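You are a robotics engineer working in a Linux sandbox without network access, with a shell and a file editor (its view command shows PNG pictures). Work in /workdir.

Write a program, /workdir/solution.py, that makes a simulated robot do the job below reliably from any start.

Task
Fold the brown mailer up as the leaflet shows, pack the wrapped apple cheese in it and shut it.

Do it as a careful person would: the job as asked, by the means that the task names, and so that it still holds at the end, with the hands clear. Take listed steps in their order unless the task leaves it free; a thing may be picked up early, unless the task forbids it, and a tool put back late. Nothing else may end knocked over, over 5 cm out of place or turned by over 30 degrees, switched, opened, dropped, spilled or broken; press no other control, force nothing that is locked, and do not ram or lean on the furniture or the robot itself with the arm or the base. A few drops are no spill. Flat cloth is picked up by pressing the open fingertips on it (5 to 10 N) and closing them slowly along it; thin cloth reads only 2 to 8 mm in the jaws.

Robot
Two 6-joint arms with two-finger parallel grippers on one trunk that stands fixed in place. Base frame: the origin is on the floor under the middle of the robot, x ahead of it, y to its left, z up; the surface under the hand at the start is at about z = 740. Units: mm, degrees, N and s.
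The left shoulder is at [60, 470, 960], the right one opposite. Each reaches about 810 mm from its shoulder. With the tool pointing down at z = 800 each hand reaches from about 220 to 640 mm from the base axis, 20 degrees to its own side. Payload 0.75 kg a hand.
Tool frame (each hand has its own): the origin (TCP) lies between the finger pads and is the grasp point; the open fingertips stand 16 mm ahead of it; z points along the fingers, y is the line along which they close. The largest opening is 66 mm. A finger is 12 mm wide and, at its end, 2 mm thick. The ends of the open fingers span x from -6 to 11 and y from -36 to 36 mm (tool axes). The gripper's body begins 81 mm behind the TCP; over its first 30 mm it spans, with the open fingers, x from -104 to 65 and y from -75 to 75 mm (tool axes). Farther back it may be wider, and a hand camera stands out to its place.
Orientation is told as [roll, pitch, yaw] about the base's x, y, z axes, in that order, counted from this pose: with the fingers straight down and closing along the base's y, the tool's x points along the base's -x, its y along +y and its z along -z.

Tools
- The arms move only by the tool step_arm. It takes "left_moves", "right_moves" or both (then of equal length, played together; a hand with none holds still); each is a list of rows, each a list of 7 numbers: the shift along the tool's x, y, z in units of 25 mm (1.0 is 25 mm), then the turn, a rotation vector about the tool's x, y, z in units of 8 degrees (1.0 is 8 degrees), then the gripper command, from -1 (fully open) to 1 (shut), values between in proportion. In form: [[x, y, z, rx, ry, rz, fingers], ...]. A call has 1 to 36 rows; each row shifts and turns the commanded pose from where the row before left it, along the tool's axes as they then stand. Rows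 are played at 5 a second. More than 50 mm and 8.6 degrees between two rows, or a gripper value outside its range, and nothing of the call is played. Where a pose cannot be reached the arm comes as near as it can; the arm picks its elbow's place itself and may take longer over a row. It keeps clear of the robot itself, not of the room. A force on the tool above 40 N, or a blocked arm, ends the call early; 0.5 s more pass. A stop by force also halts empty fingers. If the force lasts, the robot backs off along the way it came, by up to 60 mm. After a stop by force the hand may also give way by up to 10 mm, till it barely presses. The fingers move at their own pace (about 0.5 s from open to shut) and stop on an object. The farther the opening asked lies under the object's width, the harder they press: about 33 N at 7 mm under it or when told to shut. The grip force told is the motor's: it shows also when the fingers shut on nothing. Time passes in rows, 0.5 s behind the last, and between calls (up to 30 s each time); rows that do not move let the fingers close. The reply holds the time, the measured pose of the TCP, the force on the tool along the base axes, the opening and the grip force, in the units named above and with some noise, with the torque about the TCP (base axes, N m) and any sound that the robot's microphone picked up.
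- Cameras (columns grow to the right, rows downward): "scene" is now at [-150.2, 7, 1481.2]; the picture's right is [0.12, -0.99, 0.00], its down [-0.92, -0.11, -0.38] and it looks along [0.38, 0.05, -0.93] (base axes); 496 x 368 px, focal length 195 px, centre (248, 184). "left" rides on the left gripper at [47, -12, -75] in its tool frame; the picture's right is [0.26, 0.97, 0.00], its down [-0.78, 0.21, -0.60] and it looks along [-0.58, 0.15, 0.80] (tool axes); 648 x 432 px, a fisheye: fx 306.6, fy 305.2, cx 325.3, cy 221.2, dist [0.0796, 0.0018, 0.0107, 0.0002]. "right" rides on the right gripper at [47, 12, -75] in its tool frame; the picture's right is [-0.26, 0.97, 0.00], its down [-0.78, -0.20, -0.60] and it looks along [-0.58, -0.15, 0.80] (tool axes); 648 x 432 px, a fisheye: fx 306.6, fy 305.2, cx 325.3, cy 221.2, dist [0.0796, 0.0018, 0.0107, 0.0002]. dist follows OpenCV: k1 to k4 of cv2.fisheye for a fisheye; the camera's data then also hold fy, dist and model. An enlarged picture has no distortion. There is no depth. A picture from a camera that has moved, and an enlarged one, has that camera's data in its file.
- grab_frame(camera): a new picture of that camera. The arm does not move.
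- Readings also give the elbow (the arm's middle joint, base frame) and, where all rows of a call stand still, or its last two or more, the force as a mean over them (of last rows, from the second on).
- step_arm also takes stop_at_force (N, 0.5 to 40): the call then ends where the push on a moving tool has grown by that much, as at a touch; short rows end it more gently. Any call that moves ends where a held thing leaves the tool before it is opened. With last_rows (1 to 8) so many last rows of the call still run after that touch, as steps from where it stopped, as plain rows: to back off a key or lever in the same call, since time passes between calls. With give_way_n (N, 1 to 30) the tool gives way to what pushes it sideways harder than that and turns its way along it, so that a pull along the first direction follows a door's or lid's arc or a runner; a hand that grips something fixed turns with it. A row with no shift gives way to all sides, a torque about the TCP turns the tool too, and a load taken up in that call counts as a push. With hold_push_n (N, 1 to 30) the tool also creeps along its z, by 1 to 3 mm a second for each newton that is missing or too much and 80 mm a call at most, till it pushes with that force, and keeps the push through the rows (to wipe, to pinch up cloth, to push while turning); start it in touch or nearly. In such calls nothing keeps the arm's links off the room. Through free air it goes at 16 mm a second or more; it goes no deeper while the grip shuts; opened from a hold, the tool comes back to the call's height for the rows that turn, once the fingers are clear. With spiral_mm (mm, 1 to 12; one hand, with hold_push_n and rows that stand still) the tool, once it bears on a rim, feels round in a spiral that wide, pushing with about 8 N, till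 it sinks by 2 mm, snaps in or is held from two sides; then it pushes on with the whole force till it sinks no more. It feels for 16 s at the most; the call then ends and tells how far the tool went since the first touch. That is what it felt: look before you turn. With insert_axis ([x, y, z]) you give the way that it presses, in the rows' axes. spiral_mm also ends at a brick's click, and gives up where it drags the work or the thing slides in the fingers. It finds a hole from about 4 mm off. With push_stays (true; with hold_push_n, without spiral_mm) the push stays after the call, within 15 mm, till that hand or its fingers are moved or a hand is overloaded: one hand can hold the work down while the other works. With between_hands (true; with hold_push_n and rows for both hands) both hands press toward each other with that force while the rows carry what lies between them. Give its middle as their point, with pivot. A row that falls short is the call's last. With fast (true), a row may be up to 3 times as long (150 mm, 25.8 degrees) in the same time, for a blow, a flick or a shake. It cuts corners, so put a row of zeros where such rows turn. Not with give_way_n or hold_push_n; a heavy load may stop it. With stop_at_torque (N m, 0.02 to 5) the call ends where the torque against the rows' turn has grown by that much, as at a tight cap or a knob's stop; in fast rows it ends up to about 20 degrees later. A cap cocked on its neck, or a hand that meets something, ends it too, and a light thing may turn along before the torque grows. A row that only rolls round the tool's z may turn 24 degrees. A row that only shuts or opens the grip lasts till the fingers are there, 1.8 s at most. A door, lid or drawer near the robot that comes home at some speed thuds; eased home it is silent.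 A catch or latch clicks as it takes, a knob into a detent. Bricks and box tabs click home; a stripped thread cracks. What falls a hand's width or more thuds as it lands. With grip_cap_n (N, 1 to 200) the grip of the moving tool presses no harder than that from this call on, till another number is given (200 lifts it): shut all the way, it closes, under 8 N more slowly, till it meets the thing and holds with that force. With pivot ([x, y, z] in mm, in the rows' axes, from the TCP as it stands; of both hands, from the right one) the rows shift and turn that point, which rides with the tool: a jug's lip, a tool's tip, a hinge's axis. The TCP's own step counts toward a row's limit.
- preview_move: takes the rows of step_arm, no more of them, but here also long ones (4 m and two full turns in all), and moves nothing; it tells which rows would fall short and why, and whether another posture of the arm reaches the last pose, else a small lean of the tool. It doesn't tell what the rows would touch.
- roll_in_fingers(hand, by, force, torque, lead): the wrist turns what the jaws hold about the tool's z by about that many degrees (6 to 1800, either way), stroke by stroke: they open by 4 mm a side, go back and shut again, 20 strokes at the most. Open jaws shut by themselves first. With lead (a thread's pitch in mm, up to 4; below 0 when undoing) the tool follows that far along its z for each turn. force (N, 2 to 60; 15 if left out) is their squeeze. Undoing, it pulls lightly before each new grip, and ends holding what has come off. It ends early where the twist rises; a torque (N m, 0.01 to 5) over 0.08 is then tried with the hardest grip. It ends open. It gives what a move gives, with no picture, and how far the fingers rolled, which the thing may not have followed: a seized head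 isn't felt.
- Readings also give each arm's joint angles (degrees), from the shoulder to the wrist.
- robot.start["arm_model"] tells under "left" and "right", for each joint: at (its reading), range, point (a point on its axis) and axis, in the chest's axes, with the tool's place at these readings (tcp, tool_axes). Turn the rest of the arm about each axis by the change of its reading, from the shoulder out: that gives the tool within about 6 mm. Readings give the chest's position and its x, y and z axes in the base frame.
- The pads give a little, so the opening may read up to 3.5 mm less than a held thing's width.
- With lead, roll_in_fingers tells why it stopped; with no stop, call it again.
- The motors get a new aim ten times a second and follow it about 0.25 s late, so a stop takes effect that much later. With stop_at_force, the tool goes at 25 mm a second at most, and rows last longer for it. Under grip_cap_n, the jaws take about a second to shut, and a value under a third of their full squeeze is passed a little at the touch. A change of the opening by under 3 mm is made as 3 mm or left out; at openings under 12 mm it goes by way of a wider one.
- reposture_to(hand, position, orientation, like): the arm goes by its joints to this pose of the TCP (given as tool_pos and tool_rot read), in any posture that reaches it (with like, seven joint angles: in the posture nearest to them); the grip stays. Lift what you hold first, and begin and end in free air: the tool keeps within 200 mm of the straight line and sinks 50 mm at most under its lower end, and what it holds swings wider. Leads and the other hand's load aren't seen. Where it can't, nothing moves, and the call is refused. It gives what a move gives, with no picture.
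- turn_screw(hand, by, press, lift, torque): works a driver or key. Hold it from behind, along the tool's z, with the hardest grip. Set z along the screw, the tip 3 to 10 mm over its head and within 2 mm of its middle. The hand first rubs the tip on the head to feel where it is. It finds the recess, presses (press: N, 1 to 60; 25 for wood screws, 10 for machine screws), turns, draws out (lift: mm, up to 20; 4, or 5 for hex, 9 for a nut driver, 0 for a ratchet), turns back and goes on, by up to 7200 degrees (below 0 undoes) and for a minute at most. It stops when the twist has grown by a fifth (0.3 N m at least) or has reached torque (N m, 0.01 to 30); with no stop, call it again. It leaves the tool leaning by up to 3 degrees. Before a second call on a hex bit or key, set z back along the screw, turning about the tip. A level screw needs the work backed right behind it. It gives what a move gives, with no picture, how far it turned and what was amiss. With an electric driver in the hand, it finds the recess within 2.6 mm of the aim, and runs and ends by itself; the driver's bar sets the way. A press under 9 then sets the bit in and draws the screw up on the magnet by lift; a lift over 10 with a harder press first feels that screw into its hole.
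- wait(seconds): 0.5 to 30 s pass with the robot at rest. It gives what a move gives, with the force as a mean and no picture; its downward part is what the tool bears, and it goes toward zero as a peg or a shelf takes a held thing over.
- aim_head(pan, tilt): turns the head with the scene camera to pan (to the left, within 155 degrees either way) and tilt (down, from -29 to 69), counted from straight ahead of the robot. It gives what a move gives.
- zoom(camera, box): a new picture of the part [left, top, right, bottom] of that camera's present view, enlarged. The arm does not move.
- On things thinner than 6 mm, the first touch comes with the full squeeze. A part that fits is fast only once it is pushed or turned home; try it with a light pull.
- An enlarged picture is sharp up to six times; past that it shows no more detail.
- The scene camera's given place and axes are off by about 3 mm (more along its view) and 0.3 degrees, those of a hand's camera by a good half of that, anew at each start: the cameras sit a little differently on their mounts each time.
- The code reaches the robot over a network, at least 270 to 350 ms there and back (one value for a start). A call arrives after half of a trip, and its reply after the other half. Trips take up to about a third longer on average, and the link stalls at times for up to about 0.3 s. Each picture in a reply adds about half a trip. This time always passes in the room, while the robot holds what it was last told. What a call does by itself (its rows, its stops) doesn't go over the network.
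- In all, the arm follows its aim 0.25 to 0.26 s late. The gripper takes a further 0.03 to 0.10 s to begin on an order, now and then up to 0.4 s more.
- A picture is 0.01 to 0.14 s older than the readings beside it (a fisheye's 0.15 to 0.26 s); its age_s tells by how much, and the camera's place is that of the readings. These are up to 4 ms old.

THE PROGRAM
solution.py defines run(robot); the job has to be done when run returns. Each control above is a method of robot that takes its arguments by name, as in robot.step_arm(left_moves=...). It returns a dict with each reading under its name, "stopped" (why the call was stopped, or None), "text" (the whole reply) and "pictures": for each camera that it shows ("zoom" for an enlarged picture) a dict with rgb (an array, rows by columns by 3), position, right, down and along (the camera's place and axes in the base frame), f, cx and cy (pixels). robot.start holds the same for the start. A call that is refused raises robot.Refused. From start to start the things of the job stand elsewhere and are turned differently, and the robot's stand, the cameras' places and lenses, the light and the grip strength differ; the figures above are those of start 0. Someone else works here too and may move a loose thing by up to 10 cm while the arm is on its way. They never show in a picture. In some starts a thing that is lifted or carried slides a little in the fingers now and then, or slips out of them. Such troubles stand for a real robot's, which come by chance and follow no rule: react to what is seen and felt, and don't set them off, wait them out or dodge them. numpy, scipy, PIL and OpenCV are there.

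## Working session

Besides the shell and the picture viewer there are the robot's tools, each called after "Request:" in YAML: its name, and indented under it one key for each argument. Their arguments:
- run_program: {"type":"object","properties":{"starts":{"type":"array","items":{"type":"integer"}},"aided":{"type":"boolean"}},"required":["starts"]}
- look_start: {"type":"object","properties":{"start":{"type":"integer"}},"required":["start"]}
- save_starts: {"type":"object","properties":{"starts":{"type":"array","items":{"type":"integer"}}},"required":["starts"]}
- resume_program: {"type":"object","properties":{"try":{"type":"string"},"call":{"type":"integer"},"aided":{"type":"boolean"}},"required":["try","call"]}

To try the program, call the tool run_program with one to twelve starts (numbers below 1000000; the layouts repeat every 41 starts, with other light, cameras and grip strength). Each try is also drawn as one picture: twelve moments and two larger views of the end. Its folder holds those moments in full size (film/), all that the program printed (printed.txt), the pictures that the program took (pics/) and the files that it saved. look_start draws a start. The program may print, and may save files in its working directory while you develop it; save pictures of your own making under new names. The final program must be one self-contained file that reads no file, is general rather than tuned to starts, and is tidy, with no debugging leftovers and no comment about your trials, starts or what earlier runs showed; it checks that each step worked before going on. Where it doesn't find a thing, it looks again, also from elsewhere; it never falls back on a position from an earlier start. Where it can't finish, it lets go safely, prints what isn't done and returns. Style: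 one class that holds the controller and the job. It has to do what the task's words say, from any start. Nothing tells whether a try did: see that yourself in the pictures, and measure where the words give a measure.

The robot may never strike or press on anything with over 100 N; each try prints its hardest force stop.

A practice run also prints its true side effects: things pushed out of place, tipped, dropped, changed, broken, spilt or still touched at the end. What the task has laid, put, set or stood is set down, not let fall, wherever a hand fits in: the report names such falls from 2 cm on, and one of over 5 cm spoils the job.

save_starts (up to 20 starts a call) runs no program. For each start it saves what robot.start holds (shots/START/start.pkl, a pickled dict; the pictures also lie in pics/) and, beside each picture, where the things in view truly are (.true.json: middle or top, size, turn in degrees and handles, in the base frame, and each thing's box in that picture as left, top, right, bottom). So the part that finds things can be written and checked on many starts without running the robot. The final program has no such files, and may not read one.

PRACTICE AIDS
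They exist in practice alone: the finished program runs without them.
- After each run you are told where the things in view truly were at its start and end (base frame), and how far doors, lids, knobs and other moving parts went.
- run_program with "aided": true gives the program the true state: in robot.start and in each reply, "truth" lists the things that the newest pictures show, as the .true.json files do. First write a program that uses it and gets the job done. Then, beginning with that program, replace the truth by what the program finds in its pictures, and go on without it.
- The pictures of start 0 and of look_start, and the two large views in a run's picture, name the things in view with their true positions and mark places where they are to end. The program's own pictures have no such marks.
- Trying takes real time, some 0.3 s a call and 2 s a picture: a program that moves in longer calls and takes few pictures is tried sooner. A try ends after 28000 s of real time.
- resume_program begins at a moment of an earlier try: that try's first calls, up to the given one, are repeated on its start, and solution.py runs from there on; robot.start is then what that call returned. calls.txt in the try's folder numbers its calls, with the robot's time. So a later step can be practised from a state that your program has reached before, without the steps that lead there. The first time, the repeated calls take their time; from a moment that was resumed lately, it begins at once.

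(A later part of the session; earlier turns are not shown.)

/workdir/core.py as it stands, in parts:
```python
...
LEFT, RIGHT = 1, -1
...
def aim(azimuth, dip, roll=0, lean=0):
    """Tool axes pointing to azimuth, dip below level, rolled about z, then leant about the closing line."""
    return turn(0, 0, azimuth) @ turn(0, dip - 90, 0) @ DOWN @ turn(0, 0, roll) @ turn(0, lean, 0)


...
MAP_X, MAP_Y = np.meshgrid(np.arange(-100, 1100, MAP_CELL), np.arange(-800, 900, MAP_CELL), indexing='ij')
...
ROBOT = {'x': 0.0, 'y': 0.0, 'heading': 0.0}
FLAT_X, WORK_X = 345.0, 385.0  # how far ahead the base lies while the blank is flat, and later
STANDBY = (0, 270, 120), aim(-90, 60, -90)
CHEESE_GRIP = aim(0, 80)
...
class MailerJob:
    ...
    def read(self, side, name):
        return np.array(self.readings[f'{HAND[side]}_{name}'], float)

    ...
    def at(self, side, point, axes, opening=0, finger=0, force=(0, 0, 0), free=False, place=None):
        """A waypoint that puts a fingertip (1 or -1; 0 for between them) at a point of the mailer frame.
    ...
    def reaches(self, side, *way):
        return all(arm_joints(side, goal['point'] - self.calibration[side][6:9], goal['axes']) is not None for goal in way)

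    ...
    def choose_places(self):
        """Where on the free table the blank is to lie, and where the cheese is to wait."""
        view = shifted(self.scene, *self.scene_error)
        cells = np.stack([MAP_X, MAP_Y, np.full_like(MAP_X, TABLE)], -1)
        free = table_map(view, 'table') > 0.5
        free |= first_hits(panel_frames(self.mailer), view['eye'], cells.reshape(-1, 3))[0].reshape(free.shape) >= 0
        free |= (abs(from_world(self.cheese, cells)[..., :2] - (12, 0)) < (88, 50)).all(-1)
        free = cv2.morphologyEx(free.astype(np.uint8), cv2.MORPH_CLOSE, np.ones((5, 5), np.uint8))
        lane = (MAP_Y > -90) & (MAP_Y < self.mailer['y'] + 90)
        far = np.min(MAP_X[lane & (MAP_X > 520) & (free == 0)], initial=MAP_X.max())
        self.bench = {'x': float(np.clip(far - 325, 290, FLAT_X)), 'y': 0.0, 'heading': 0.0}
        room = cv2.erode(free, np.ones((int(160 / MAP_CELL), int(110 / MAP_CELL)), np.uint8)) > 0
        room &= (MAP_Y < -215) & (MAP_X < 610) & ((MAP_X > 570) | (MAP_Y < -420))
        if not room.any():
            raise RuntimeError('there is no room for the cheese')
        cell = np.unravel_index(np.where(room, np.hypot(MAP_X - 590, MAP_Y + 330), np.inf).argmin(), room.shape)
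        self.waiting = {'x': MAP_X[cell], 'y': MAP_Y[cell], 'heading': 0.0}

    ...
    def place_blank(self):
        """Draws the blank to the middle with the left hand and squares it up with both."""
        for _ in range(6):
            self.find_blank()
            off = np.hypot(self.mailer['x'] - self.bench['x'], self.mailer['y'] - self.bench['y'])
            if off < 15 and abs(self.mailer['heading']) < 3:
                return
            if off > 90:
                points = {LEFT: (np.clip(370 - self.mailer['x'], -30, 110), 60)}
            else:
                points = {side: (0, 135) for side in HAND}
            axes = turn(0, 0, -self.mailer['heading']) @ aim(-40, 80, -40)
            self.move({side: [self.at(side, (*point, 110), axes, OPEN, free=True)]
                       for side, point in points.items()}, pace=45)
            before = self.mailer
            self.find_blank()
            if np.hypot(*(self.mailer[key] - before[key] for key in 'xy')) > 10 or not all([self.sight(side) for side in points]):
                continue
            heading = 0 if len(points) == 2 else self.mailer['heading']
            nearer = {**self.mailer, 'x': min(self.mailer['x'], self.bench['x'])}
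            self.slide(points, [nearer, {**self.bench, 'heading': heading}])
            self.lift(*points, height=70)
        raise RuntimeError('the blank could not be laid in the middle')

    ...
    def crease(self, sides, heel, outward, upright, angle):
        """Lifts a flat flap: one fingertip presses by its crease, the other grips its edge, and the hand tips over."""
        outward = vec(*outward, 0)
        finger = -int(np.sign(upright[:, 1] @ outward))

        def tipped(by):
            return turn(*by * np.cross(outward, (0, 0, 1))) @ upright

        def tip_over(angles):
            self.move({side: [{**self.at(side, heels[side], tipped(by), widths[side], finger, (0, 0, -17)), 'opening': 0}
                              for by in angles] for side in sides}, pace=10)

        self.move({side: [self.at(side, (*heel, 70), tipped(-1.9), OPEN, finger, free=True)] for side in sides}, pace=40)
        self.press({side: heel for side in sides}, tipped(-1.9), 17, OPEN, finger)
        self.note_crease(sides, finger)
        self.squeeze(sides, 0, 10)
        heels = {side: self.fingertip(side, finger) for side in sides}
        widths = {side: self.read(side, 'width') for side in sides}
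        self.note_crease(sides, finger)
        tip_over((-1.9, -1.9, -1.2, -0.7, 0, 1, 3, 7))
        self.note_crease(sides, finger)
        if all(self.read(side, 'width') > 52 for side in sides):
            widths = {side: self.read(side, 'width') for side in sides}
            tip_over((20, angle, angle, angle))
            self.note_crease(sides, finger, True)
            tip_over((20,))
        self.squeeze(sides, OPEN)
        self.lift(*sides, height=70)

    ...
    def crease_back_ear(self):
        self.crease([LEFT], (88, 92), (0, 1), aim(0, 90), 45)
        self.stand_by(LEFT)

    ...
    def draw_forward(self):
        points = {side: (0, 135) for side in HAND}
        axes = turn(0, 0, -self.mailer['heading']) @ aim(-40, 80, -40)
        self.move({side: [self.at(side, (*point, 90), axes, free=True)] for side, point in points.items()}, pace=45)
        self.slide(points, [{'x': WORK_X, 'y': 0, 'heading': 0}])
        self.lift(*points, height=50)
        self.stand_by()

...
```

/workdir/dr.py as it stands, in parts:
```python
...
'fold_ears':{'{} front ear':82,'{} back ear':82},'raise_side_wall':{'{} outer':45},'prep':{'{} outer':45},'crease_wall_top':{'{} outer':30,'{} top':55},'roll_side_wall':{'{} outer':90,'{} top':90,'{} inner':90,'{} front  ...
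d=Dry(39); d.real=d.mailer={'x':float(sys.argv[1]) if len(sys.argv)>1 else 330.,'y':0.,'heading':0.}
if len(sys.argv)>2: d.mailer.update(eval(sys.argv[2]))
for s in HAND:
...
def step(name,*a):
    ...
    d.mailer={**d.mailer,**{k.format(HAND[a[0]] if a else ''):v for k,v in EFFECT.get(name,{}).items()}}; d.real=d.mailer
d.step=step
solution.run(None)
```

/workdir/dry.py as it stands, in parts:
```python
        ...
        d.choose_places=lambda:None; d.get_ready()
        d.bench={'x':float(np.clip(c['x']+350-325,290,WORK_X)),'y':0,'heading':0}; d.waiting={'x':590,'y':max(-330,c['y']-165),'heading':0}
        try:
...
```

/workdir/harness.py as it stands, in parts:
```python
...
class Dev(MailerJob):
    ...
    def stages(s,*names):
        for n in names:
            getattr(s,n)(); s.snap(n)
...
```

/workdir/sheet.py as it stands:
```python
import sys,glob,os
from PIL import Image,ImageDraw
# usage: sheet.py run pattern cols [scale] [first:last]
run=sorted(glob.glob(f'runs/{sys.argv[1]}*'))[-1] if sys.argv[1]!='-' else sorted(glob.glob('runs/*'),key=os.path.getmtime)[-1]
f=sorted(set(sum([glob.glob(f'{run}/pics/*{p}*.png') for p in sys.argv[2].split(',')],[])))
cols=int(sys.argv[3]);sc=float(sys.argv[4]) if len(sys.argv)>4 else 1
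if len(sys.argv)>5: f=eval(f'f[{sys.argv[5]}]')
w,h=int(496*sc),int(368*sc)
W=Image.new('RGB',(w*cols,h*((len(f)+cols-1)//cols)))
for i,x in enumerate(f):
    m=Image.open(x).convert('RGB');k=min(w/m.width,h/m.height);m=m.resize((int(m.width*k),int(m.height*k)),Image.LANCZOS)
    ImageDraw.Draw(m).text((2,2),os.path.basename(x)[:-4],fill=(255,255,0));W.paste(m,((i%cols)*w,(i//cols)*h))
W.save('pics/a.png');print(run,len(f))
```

```bash
cd /workdir && python3 - <<'E'
s=open('core.py').read()
s=s.replace('''FLAT_X, WORK_X = 345.0, 385.0  # how far ahead the base lies while the blank is flat, and later
''','''FLAT_PLACE = {'x': 300.0, 'y': 35.0, 'heading': 0.0}     # where the base lies while the blank is flat
WORK_PLACE = {'x': 387.0, 'y': 0.0, 'heading': 0.0}      # and where once the lid is off the table
''')
a=s.index("        lane = (MAP_Y > -90)"); b=s.index("        room = cv2.erode")
s=s[:a]+s[b:]
s=s.replace("self.bench","FLAT_PLACE").replace("[{'x': WORK_X, 'y': 0, 'heading': 0}]","[WORK_PLACE]")
s=s.replace('''        self.crease([LEFT], (88, 92), (0, 1), aim(0, 90), 45)''','''        self.crease([LEFT], (88, 92), (0, 1), aim(0, 83), 45)''')
s=s.replace('''            tip_over((20, angle, angle, angle))''','''            while not all(self.reaches(side, self.at(side, heels[side], tipped(angle + 3), widths[side], finger)) for side in sides):
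                angle -= 2
            tip_over((20, angle, angle, angle))''')
open('core.py','w').write(s)
d=open('dry.py').read()
d=d.replace("d.bench={'x':float(np.clip(c['x']+350-325,290,WORK_X)),'y':0,'heading':0}; ","")
open('dry.py','w').write(d)
d=open('dr.py').read()
d=d.replace("'y':0.,'heading':0.}\n","'y':35. if float(sys.argv[1])<340 else 0.,'heading':0.}\n",1)
open('dr.py','w').write(d)
E
cat > solution.py <<'E'
import sys; sys.path.insert(0,'/workdir')
from harness import *
@guard
def run(robot):
    d=Dev(robot)
    d.stages('get_ready','clear_cheese','place_blank','calibrate')
    d.step('crease_inner_wall',LEFT)
    d.step('crease_inner_wall',RIGHT)
    d.step('crease_back_ear')
    d.step('raise_back_wall')
    d.step('draw_forward')
    d.step('crease_front_wall')
    d.step('overbend_front_wall')
    d.step('overbend_back_wall')
    d.step('fold_ears',LEFT)
    d.step('fold_ears',RIGHT)
    d.step('fold_side_wall',RIGHT)
    d.step('fold_side_wall',LEFT)
    d.step('pack_cheese')
    d.step('fold_wings')
    d.step('crease_tuck')
    d.step('shut_lid')
E
sed -i 's/^d.step=step/d.step=step; d.stages=lambda *a:None/' dr.py
python3 dr.py 300 | cut -c1-330; python3 dry.py | tr '|' '\n' | awk '{printf "%s; ", $0}' | cut -c1-1500
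```

```text
crease_inner_wall (1,) 56 rows q5min [30. 39.] |q4,q6|max [45. 69.] 
crease_inner_wall (-1,) 57 rows q5min [45. 36.] |q4,q6|max [45. 68.] 
crease_back_ear () 42 rows q5min [38. 39.] |q4,q6|max [45. 57.] 
raise_back_wall () 105 rows q5min [28. 19.] |q4,q6|max [154. 157.] l.fin+1/left back ear -1@34-72; l.fin-1/left back ear -1@42-72
draw_forward () 39 rows q5min [24. 31.] |q4,q6|max [40. 64.] l.fin+1/left back ear -1@22-26; l.fin-1/back -1@22-26; l.fin-1/left back ear -1@22-26; l.d405/lid 2@24-26; l.d405/left wing -1@24-26
crease_front_wall () 70 rows q5min [47. 48.] |q4,q6|max [40. 50.] 
overbend_front_wall () 111 rows q5min [24. 34.] |q4,q6|max [149.  92.] l.fin+1/left front ear -1@36-44; l.fin+1/front -1@40-44
overbend_back_wall () 115 rows q5min [48. 37.] |q4,q6|max [ 88. 140.] l.fin-1/left wing -1@40-44; l.fin+1/left wing -1@42-46; l.fin+1/lid 1@44-44; l.fin-1/lid -1@44-44; l.rail/left wing -1@48-70
fold_ears (1,) 133 rows q5min [17. 30.] |q4,q6|max [142. 115.] l.fin+1/left back ear -1@30-34; l.fin-1/left back ear -1@30-34; l.d405/left wing 0@48-48; l.fin+1/left front ear -1@74-96; l.fin-1/left front ear -1@74-78; l.rail/left inner 3@84-84
fold_ears (-1,) 138 rows q5min [30. 17.] |q4,q6|max [142. 115.] r.fin-1/right back ear -1@30-34; r.fin+1/right back ear -1@32-34; r.d405/right wing 0@52-52; r.fin-1/right front ear -1@78-84; r.fin+1/right front ear -1@80-100; r.rail/right inner 4@106-106
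fold_side_wall (-1,) 270 rows q5min [44. 19.] |q4,q6|max [113. 150.] r.fin+1/right inner -1@50-238; r.fin+1/right front ear -1@136-238; r.fin+1/right back ear 2@136-136; r.fin-1/right inner -1@184-186; r.fin+1/right outer 4@188-188; r.fin+1/right top -1@188-190; r.fin-1/right front ear 2@226-234; r.rail/right inner 1@226-236
fold_side_wall (1,) 270 rows q5min [19. 44.] |q4,q6|max [113. 150.] l.fin+1/left inner -1@50-238; l.fin+1/left front ear -1@136-238; l.fin+1/left back ear 0@136-136; l.fin-1/left inner -1@184-186; l.fin+1/left outer 4@188-188; l.fin+1/left top -1@188-190; l.d405/left wing -1@194-238; l.d405/lid -1@200-238; l.d405/tuck -1@216-240
pack_cheese () 83 rows q5min [48. 36.] |q4,q6|max [40. 66.] r.rail/lid -1@44-54; r.rail/tuck 1@44-46; r.fin-1/front -1@50-54
fold_wings () 85 rows q5min [40. 40.] |q4,q6|max [ 91. 146.] l.fin+1/left wing -1@20-62; l.fin-1/left wing -1@20-62; r.fin-1/right wing -1@20-62; r.fin+1/right wing -1@20-62
crease_tuck () 55 rows q5min [51. 48.] |q4,q6|max [121. 117.] l.fin+1/tuck 1@20-50; l.fin-1/tuck 1@20-50; l.fin+1/left wing 0@38-40
shut_lid () 114 rows q5min [41. 34.] |q4,q6|max [146.  97.] l.fin+1/tuck -1@40-96; l.fin-1/lid -1@40-102; l.fin+1/left wing 2@62-66; l.fin+1/left outer 4@66-66; l.fin+1/front 4@68-68; l.fin-1/tuck -1@100-100; l.fin-1/left wing -1@100-102
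0 186 q5min [ 9. 27.] ;  1 182 q5min [24. 23.] ;  2 179 q5min [ 7. 27.] ;  3 176 q5min [26. 23.] ;  4 170 q5min [21. 20.] ;  5 181 q5min [17. 21.] ;  6 178 q5min [23. 21.] ;  7 168 q5min [21. 24.] ;  8 167 q5min [23. 20.] ;  9 181 q5min [ 6. 27.] ;  10 170 q5min [22. 22.] ;  11 171 q5min [20. 25.] ;  12 187 q5min [22. 19.] ;  13 181 q5min [15. 27.] ;  14 136 q5min [17. 27.] ;  15 175 q5min [17. 25.] ;  16 178 q5min [21. 23.] ;  17 188 q5min [22. 26.] ;  18 190 q5min [19. 24.] ;  19 182 q5min [24. 21.] ;  20 194 q5min [28. 20.] ;  21 192 q5min [21. 26.] ;  22 168 q5min [20. 23.] ;  23 179 q5min [13. 27.] ;  24 172 q5min [12. 27.] ;  25 175 q5min [15. 27.] ;  26 183 q5min [ 8. 27.] ;  27 169 q5min [26. 20.] ;  28 178 q5min [13. 24.] ;  29 193 q5min [ 5. 27.] ;  30 189 q5min [20. 27.] ;  31 191 q5min [19. 27.] ;  32 193 q5min [13. 27.] ;  33 171 q5min [19. 23.] ;  34 178 q5min [19. 27.] ;  35 179 q5min [16. 22.] ;  36 164 q5min [20. 23.] ;  37 178 q5min [23. 20.] ;  38 177 q5min [16. 23.] ;  39 141 q5min [16. 17.] ;  40 166 q5min [18. 27.] ;  ; 
```

```bash
cd /workdir && sed -i "s/np.clip(370 - self.mailer\['x'\], -30, 110)/np.clip(390 - self.mailer['x'], 45, 110)/" core.py && python3 dry.py | tr '|' '\n' | awk '{printf "%s; ", $0}' | sed 's/q5min//g' | cut -c1-1500
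```

```text
0 186  [13. 27.] ;  1 182  [24. 23.] ;  2 180  [14. 27.] ;  3 176  [26. 23.] ;  4 170  [23. 20.] ;  5 181  [19. 21.] ;  6 178  [25. 21.] ;  7 168  [22. 24.] ;  8 167  [23. 20.] ;  9 182  [14. 27.] ;  10 170  [22. 22.] ;  11 171  [21. 25.] ;  12 187  [22. 19.] ;  13 182  [17. 27.] ;  14 136  [17. 27.] ;  15 175  [19. 25.] ;  16 179  [24. 23.] ;  17 188  [22. 26.] ;  18 190  [21. 24.] ;  19 182  [25. 21.] ;  20 194  [29. 20.] ;  21 192  [23. 26.] ;  22 168  [22. 23.] ;  23 179  [16. 27.] ;  24 172  [18. 27.] ;  25 175  [18. 27.] ;  26 183  [13. 27.] ;  27 169  [26. 20.] ;  28 178  [16. 24.] ;  29 193  [11. 27.] ;  30 189  [22. 27.] ;  31 192  [21. 27.] ;  32 194  [19. 27.] ;  33 171  [21. 23.] ;  34 178  [22. 27.] ;  35 180  [18. 22.] ;  36 164  [23. 23.] ;  37 178  [25. 20.] ;  38 177  [18. 23.] ;  39 141  [16. 17.] ;  40 166  [22. 27.] ;  ; 
```

Request:
run_program:
  starts: [0,29,14,7]
  aided: true

```text
start 0: the program ran to its end; ended at 99 s after 65 calls; force stops 0; side effects: parcel box right side is still touched; parcel box left side is still touched; picture: runs/058_start0/film.png
truly, at the start (base frame, mm): brown mailer middle [370.0, 352.0, 741.0], turned -73.0 degrees; wrapped apple cheese middle [352.0, -80.0, 756.0], turned -90.0 degrees; brown mailer inside top [374.0, 353.0, 743.0], turned -73.0 degrees; brown mailer left outer wall middle [332.0, 477.0, 741.0], turned to 0.0 degrees (shut 90.0, open 0.0); brown mailer left wall top middle [322.0, 510.0, 741.0], turned to 0.0 degrees (shut 90.0, open 0.0); brown mailer left front ear middle [247.0, 443.0, 741.0], turned to -0.0 degrees (shut 90.0, open 0.0); brown mailer left inner wall middle [312.0, 543.0, 741.0], turned to 0.0 degrees (shut 90.0, open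 0.0); brown mailer left back ear middle [422.0, 496.0, 741.0], turned to 0.0 degrees (shut 90.0, open 0.0); brown mailer front wall middle [281.0, 325.0, 741.0], turned to 0.0 degrees (shut 90.0, open 0.0); brown mailer right front ear middle [318.0, 208.0, 741.0], turned to -0.0 degrees (shut 90.0, open 0.0); brown mailer right inner wall middle [428.0, 162.0, 741.0], turned to 0.0 degrees (shut 90.0, open 0.0); brown mailer back wall middle [459.0, 379.0, 741.0], turned to -0.0 degrees (shut 90.0, open 0.0); brown mailer right wall top middle [418.0, 195.0, 741.0], turned to 0.0 degrees (shut 90.0, open 0.0); brown mailer left lid wing middle [515.0, 512.0, 741.0], turned to 0.0 degrees (shut 90.0, open 0.0); brown mailer right outer wall middle [408.0, 228.0, 741.0], turned to 0.0 degrees (shut 90.0, open 0.0); brown mailer lid middle [546.0, 406.0, 741.0], turned to 0.0 degrees (shut 90.0, open 0.0)
truly, at the end (base frame, mm): brown mailer middle [329.0, 57.0, 741.0], turned -64.0 degrees; wrapped apple cheese middle [594.0, -250.0, 756.0], turned -90.0 degrees; brown mailer inside top [333.0, 58.0, 743.0], turned -64.0 degrees; brown mailer right outer wall middle [386.0, -60.0, 741.0], turned to -0.0 degrees (shut 90.0, open 0.0); brown mailer left outer wall middle [273.0, 174.0, 741.0], turned to -0.0 degrees (shut 90.0, open 0.0); brown mailer left wall top middle [258.0, 205.0, 742.0], turned to 0.3 degrees (shut 90.0, open 0.0); brown mailer right wall top middle [401.0, -92.0, 741.0], turned to 0.2 degrees (shut 90.0, open 0.0); brown mailer left inner wall middle [243.0, 236.0, 742.0], turned to 0.0 degrees (shut 90.0, open 0.0); brown mailer right inner wall middle [416.0, -123.0, 742.0], turned to -0.0 degrees (shut 90.0, open 0.0); brown mailer right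 front ear middle [300.0, -93.0, 742.0], turned to 0.0 degrees (shut 90.0, open 0.0); brown mailer left back ear middle [359.0, 207.0, 742.0], turned to 0.0 degrees (shut 90.0, open 0.0); brown mailer left front ear middle [194.0, 127.0, 742.0], turned to 0.1 degrees (shut 90.0, open 0.0); brown mailer right back ear middle [465.0, -14.0, 742.0], turned to 0.0 degrees (shut 90.0, open 0.0); brown mailer front wall middle [246.0, 16.0, 742.0], turned to 0.1 degrees (shut 90.0, open 0.0); brown mailer back wall middle [413.0, 97.0, 742.0], turned to 0.0 degrees (shut 90.0, open 0.0); brown mailer left lid wing middle [448.0, 237.0, 742.0], turned to 0.0 degrees (shut 90.0, open 0.0)
truly, parts that move: brown mailer left outer wall turns from 90 (shut) to 0 (open) degrees: 0 at the start, 0 to 0 on the way, -0 at the end; brown mailer left wall top turns from 90 (shut) to 0 (open) degrees: 0 at the start, 0 to 0.3 on the way, 0.3 at the end; brown mailer left front ear turns from 90 (shut) to 0 (open) degrees: -0 at the start, -0 to 0.1 on the way, 0.1 at the end; brown mailer left inner wall turns from 90 (shut) to 0 (open) degrees: 0 at the start, 0 to 0 on the way, 0 at the end; brown mailer left back ear turns from 90 (shut) to 0 (open) degrees: 0 at the start, 0 to 0 on the way, 0 at the end; brown mailer front wall turns from 90 (shut) to 0 (open) degrees: 0 at the start, 0 to 0.1 on the way, 0.1 at the end; brown mailer right front ear turns from 90 (shut) to 0 (open) degrees: -0 at the start, -0 to -0 on the way, 0 at the end; brown mailer right inner wall turns from 90 (shut) to 0 (open) degrees: 0 at the start, 0 to 0 on the way, -0 at the end

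start 29: the program ran to its end; ended at 67 s after 45 calls; force stops 1, the hardest at 40 N; side effects: none; picture: runs/058_start29/film.png
truly, at the start (base frame, mm): brown mailer middle [410.0, 317.0, 741.0], turned -55.0 degrees; wrapped apple cheese middle [360.0, -72.0, 756.0], turned -91.0 degrees; brown mailer inside top [413.0, 319.0, 743.0], turned -55.0 degrees; brown mailer left front ear middle [265.0, 366.0, 741.0], turned to -0.0 degrees (shut 90.0, open 0.0); brown mailer left wall top middle [316.0, 453.0, 741.0], turned to 0.0 degrees (shut 90.0, open 0.0); brown mailer left outer wall middle [336.0, 424.0, 741.0], turned to 0.0 degrees (shut 90.0, open 0.0); brown mailer left inner wall middle [297.0, 481.0, 741.0], turned to 0.0 degrees (shut 90.0, open 0.0); brown mailer right front ear middle [404.0, 164.0, 741.0], turned to -0.0 degrees (shut 90.0, open 0.0); brown mailer left back ear middle [416.0, 470.0, 741.0], turned to 0.0 degrees (shut 90.0, open 0.0); brown mailer front wall middle [333.0, 265.0, 741.0], turned to 0.0 degrees (shut 90.0, open 0.0); brown mailer back wall middle [486.0, 370.0, 741.0], turned to -0.0 degrees (shut 90.0, open 0.0); brown mailer right wall top middle [503.0, 181.0, 741.0], turned to 0.0 degrees (shut 90.0, open 0.0); brown mailer right outer wall middle [483.0, 210.0, 741.0], turned to 0.0 degrees (shut 90.0, open 0.0); brown mailer right inner wall middle [523.0, 153.0, 741.0], turned to 0.0 degrees (shut 90.0, open 0.0); brown mailer left lid wing middle [500.0, 513.0, 741.0], turned to 0.0 degrees (shut 90.0, open 0.0); brown mailer lid middle [562.0, 422.0, 741.0], turned to 0.0 degrees (shut 90.0, open 0.0)
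truly, at the end (base frame, mm): brown mailer middle [336.0, 276.0, 742.0], turned -46.0 degrees; wrapped apple cheese middle [601.0, -260.0, 756.0], turned -90.0 degrees; brown mailer inside top [339.0, 279.0, 743.0], turned -46.0 degrees; brown mailer left outer wall middle [247.0, 370.0, 742.0], turned to 0.0 degrees (shut 90.0, open 0.0); brown mailer left back ear middle [318.0, 428.0, 742.0], turned to 0.0 degrees (shut 90.0, open 0.0); brown mailer back wall middle [404.0, 340.0, 742.0], turned to 0.0 degrees (shut 90.0, open 0.0); brown mailer left wall top middle [223.0, 396.0, 742.0], turned to 0.0 degrees (shut 90.0, open 0.0); brown mailer left inner wall middle [199.0, 420.0, 742.0], turned to 0.0 degrees (shut 90.0, open 0.0); brown mailer left front ear middle [185.0, 302.0, 742.0], turned to 0.0 degrees (shut 90.0, open 0.0); brown mailer front wall middle [269.0, 212.0, 742.0], turned to 0.0 degrees (shut 90.0, open 0.0); brown mailer left lid wing middle [395.0, 484.0, 742.0], turned to 0.0 degrees (shut 90.0, open 0.0); brown mailer lid middle [470.0, 403.0, 742.0], turned to -0.0 degrees (shut 90.0, open 0.0); brown mailer right back ear middle [487.0, 251.0, 742.0], turned to 0.0 degrees (shut 90.0, open 0.0); brown mailer right outer wall middle [426.0, 182.0, 742.0], turned to -0.0 degrees (shut 90.0, open 0.0); brown mailer right front ear middle [354.0, 124.0, 742.0], turned to -0.0 degrees (shut 90.0, open 0.0); brown mailer right lid wing middle [547.0, 324.0, 742.0], turned to 0.0 degrees (shut 90.0, open 0.0)
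truly, parts that move: brown mailer left front ear turns from 90 (shut) to 0 (open) degrees: -0 at the start, -0 to -0 on the way, 0 at the end; brown mailer left wall top turns from 90 (shut) to 0 (open) degrees: 0 at the start, 0 to 0 on the way, 0 at the end; brown mailer left outer wall turns from 90 (shut) to 0 (open) degrees: 0 at the start, 0 to 0 on the way, 0 at the end; brown mailer left inner wall turns from 90 (shut) to 0 (open) degrees: 0 at the start, 0 to 0 on the way, 0 at the end; brown mailer right front ear turns from 90 (shut) to 0 (open) degrees: -0 at the start, -0 to -0 on the way, -0 at the end; brown mailer left back ear turns from 90 (shut) to 0 (open) degrees: 0 at the start, 0 to 0 on the way, 0 at the end; brown mailer front wall turns from 90 (shut) to 0 (open) degrees: 0 at the start, 0 to 0 on the way, 0 at the end; brown mailer back wall turns from 90 (shut) to 0 (open) degrees: -0 at the start, -0 to -0 on the way, 0 at the end

start 14: the program ran to its end; ended at 64 s after 46 calls; force stops 0; side effects: parcel box right side is still touched; parcel box left side is still touched; picture: runs/058_start14/film.png
truly, at the start (base frame, mm): brown mailer middle [361.0, 85.0, 741.0], turned -64.0 degrees; wrapped apple cheese middle [418.0, -274.0, 756.0], turned -87.0 degrees; brown mailer inside top [364.0, 87.0, 743.0], turned -64.0 degrees; brown mailer front wall middle [277.0, 44.0, 741.0], turned to 0.0 degrees (shut 90.0, open 0.0); brown mailer left outer wall middle [304.0, 202.0, 741.0], turned to 0.0 degrees (shut 90.0, open 0.0); brown mailer back wall middle [445.0, 126.0, 741.0], turned to -0.0 degrees (shut 90.0, open 0.0); brown mailer left front ear middle [225.0, 155.0, 741.0], turned to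 -0.0 degrees (shut 90.0, open 0.0); brown mailer left wall top middle [289.0, 233.0, 741.0], turned to 0.0 degrees (shut 90.0, open 0.0); brown mailer left back ear middle [390.0, 235.0, 741.0], turned to 0.0 degrees (shut 90.0, open 0.0); brown mailer right front ear middle [332.0, -65.0, 741.0], turned to -0.0 degrees (shut 90.0, open 0.0); brown mailer right outer wall middle [417.0, -32.0, 741.0], turned to 0.0 degrees (shut 90.0, open 0.0); brown mailer left inner wall middle [274.0, 264.0, 741.0], turned to 0.0 degrees (shut 90.0, open 0.0); brown mailer right wall top middle [433.0, -63.0, 741.0], turned to 0.0 degrees (shut 90.0, open 0.0); brown mailer right inner wall middle [448.0, -94.0, 741.0], turned to 0.0 degrees (shut 90.0, open 0.0); brown mailer right back ear middle [497.0, 15.0, 741.0], turned to 0.0 degrees (shut 90.0, open 0.0); brown mailer lid middle [527.0, 165.0, 741.0], turned to 0.0 degrees (shut 90.0, open 0.0)
truly, at the end (base frame, mm): brown mailer middle [329.0, 83.0, 742.0], turned -66.0 degrees; wrapped apple cheese middle [588.0, -334.0, 756.0], turned -90.0 degrees; brown mailer inside top [333.0, 85.0, 743.0], turned -66.0 degrees; brown mailer right outer wall middle [383.0, -36.0, 741.0], turned to -0.0 degrees (shut 90.0, open 0.0); brown mailer left wall top middle [261.0, 233.0, 741.0], turned to 0.3 degrees (shut 90.0, open 0.0); brown mailer left outer wall middle [276.0, 201.0, 741.0], turned to -0.0 degrees (shut 90.0, open 0.0); brown mailer right wall top middle [397.0, -67.0, 741.0], turned to 0.1 degrees (shut 90.0, open 0.0); brown mailer left inner wall middle [247.0, 264.0, 742.0], turned to -0.0 degrees (shut 90.0, open 0.0); brown mailer right inner wall middle [411.0, -99.0, 742.0], turned to 0.0 degrees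 (shut 90.0, open 0.0); brown mailer right front ear middle [296.0, -66.0, 742.0], turned to 0.0 degrees (shut 90.0, open 0.0); brown mailer left front ear middle [195.0, 157.0, 742.0], turned to 0.0 degrees (shut 90.0, open 0.0); brown mailer right back ear middle [463.0, 9.0, 742.0], turned to 0.0 degrees (shut 90.0, open 0.0); brown mailer left back ear middle [362.0, 232.0, 742.0], turned to 0.0 degrees (shut 90.0, open 0.0); brown mailer front wall middle [245.0, 45.0, 742.0], turned to 0.0 degrees (shut 90.0, open 0.0); brown mailer back wall middle [414.0, 121.0, 742.0], turned to -0.0 degrees (shut 90.0, open 0.0); brown mailer right lid wing middle [544.0, 58.0, 742.0], turned to 0.0 degrees (shut 90.0, open 0.0)
truly, parts that move: brown mailer front wall turns from 90 (shut) to 0 (open) degrees: 0 at the start, 0 to 0 on the way, 0 at the end; brown mailer left outer wall turns from 90 (shut) to 0 (open) degrees: 0 at the start, 0 to 0 on the way, -0 at the end; brown mailer back wall turns from 90 (shut) to 0 (open) degrees: -0 at the start, -0 to -0 on the way, -0 at the end; brown mailer left front ear turns from 90 (shut) to 0 (open) degrees: -0 at the start, -0 to -0 on the way, 0 at the end; brown mailer left wall top turns from 90 (shut) to 0 (open) degrees: 0 at the start, 0 to 0.3 on the way, 0.3 at the end; brown mailer left back ear turns from 90 (shut) to 0 (open) degrees: 0 at the start, 0 to 0 on the way, 0 at the end; brown mailer right front ear turns from 90 (shut) to 0 (open) degrees: -0 at the start, -0 to -0 on the way, 0 at the end; brown mailer right outer wall turns from 90 (shut) to 0 (open) degrees: 0 at the start, 0 to 0 on the way, -0 at the end

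start 7: the program ran to its end; ended at 89 s after 62 calls; force stops 0; side effects: parcel box right side is still touched; parcel box left side is still touched; picture: runs/058_start7/film.png
truly, at the start (base frame, mm): brown mailer middle [369.0, 133.0, 741.0], turned -74.0 degrees; wrapped apple cheese middle [378.0, -227.0, 756.0], turned -94.0 degrees; brown mailer inside top [373.0, 134.0, 743.0], turned -74.0 degrees; brown mailer left outer wall middle [334.0, 258.0, 741.0], turned to 0.0 degrees (shut 90.0, open 0.0); brown mailer left back ear middle [424.0, 275.0, 741.0], turned to 0.0 degrees (shut 90.0, open 0.0); brown mailer left wall top middle [325.0, 291.0, 741.0], turned to 0.0 degrees (shut 90.0, open 0.0); brown mailer back wall middle [459.0, 158.0, 741.0], turned to -0.0 degrees (shut 90.0, open 0.0); brown mailer left front ear middle [248.0, 225.0, 741.0], turned to -0.0 degrees (shut 90.0, open 0.0); brown mailer left inner wall middle [315.0, 324.0, 741.0], turned to 0.0 degrees (shut 90.0, open 0.0); brown mailer right inner wall middle [424.0, -59.0, 741.0], turned to 0.0 degrees (shut 90.0, open 0.0); brown mailer front wall middle [280.0, 107.0, 741.0], turned to 0.0 degrees (shut 90.0, open 0.0); brown mailer right front ear middle [315.0, -10.0, 741.0], turned to -0.0 degrees (shut 90.0, open 0.0); brown mailer right wall top middle [414.0, -26.0, 741.0], turned to 0.0 degrees (shut 90.0, open 0.0); brown mailer right outer wall middle [405.0, 8.0, 741.0], turned to 0.0 degrees (shut 90.0, open 0.0); brown mailer left lid wing middle [518.0, 289.0, 741.0], turned to 0.0 degrees (shut 90.0, open 0.0); brown mailer lid middle [547.0, 183.0, 741.0], turned to 0.0 degrees (shut 90.0, open 0.0)
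truly, at the end (base frame, mm): brown mailer middle [310.0, 39.0, 741.0], turned -68.0 degrees; wrapped apple cheese middle [594.0, -334.0, 756.0], turned -89.0 degrees; brown mailer inside top [314.0, 40.0, 743.0], turned -68.0 degrees; brown mailer left outer wall middle [262.0, 159.0, 741.0], turned to -0.0 degrees (shut 90.0, open 0.0); brown mailer right outer wall middle [358.0, -82.0, 741.0], turned to -0.0 degrees (shut 90.0, open 0.0); brown mailer left wall top middle [249.0, 192.0, 741.0], turned to 0.2 degrees (shut 90.0, open 0.0); brown mailer right wall top middle [371.0, -115.0, 741.0], turned to 0.1 degrees (shut 90.0, open 0.0); brown mailer left inner wall middle [236.0, 224.0, 742.0], turned to 0.0 degrees (shut 90.0, open 0.0); brown mailer right inner wall middle [384.0, -146.0, 742.0], turned to -0.0 degrees (shut 90.0, open 0.0); brown mailer right front ear middle [270.0, -109.0, 742.0], turned to 0.1 degrees (shut 90.0, open 0.0); brown mailer left back ear middle [350.0, 186.0, 742.0], turned to 0.1 degrees (shut 90.0, open 0.0); brown mailer left front ear middle [180.0, 119.0, 742.0], turned to 0.1 degrees (shut 90.0, open 0.0); brown mailer right back ear middle [440.0, -41.0, 742.0], turned to 0.0 degrees (shut 90.0, open 0.0); brown mailer front wall middle [224.0, 4.0, 742.0], turned to 0.0 degrees (shut 90.0, open 0.0); brown mailer back wall middle [397.0, 73.0, 742.0], turned to 0.0 degrees (shut 90.0, open 0.0); brown mailer left lid wing middle [442.0, 210.0, 742.0], turned to 0.0 degrees (shut 90.0, open 0.0)
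truly, parts that move: brown mailer left outer wall turns from 90 (shut) to 0 (open) degrees: 0 at the start, 0 to 0 on the way, -0 at the end; brown mailer left back ear turns from 90 (shut) to 0 (open) degrees: 0 at the start, 0 to 0.1 on the way, 0.1 at the end; brown mailer left wall top turns from 90 (shut) to 0 (open) degrees: 0 at the start, 0 to 0.2 on the way, 0.2 at the end; brown mailer back wall turns from 90 (shut) to 0 (open) degrees: -0 at the start, -0 to -0 on the way, 0 at the end; brown mailer left front ear turns from 90 (shut) to 0 (open) degrees: -0 at the start, -0 to 0.1 on the way, 0.1 at the end; brown mailer left inner wall turns from 90 (shut) to 0 (open) degrees: 0 at the start, 0 to 0 on the way, 0 at the end; brown mailer right inner wall turns from 90 (shut) to 0 (open) degrees: 0 at the start, 0 to 0 on the way, -0 at the end; brown mailer front wall turns from 90 (shut) to 0 (open) degrees: 0 at the start, 0 to 0 on the way, 0 at the end
```

```bash
cd /workdir && for r in runs/058_*; do echo "## $r"; grep -v '^ *[~^]*$' $r/log.txt | grep -v "File\|self\.\|plans" | cut -c1-150 | tail -7; done
```

```text
## runs/058_start0
   ! 65 ["left hand out of reach, approached as far as the arm can: row 1 (row 1: the arm would meet the robot's body; short by 5.0 mm and 0.0 degrees
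raceback (most recent call last):
    try: f(robot)
    d.stages('get_ready','clear_cheese','place_blank','calibrate')
    getattr(s,n)(); s.snap(n)
    raise Stopped(reply['stopped'])
core.Stopped: None
## runs/058_start14
   ! 46 ["left hand out of reach, approached as far as the arm can: row 4 (row 4: the arm would meet the robot's body; short by 13.0 mm and 0.0 degree
raceback (most recent call last):
    try: f(robot)
    d.stages('get_ready','clear_cheese','place_blank','calibrate')
    getattr(s,n)(); s.snap(n)
    raise Stopped(reply['stopped'])
core.Stopped: None
## runs/058_start29
== clear_cheese: call 31 t 49.8 402.0 314.0 34.6
sight left True [-6.8 -1.2  2.7] [-0.1  0.   1.5] [ 0.2 -0.6  0.4 -0.2 -0.   1.9 -4.9 -0.7  1.1  0.7 -0.1 -0.3]
   ! 45 stopped in row 13 (left hand): the force on the tool passed its limit at 40 N (the readings are from after the stop); the commanded pose is no
 d.stages('get_ready','clear_cheese','place_blank','calibrate')
    getattr(s,n)(); s.snap(n)
    raise Stopped(reply['stopped'])
core.Stopped: stopped in row 13 (left hand): the force on the tool passed its limit at 40 N (the readings are from after the stop); the commanded pose
## runs/058_start7
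   ! 62 ["left hand out of reach, approached as far as the arm can: row 2 (row 2: the arm would meet the robot's body; short by 11.0 mm and 0.0 degree
raceback (most recent call last):
    try: f(robot)
    d.stages('get_ready','clear_cheese','place_blank','calibrate')
    getattr(s,n)(); s.snap(n)
    raise Stopped(reply['stopped'])
core.Stopped: None
```

```bash
cd /workdir && ls runs/058_start29; tail -5 runs/058_start29/calls.txt | cut -c1-300; grep -h '!' runs/058_start0/log.txt runs/058_start29/log.txt| cut -c1-400; python3 sheet.py 058_start29 zoom,scene 3 0.9 -3:
```

```text
calls.txt
film
film.png
log.txt
pics
printed.txt
snap31.pkl
snap8.pkl
solution.py
41 60.1 s step_arm
42 61.2 s step_arm
43 62.4 s step_arm
44 63.6 s step_arm
45 67.0 s step_arm
   ! 65 ["left hand out of reach, approached as far as the arm can: row 1 (row 1: the arm would meet the robot's body; short by 5.0 mm and 0.0 degrees)"]
   ! 45 stopped in row 13 (left hand): the force on the tool passed its limit at 40 N (the readings are from after the stop); the commanded pose is now the measured one
runs/058_start29 3
```

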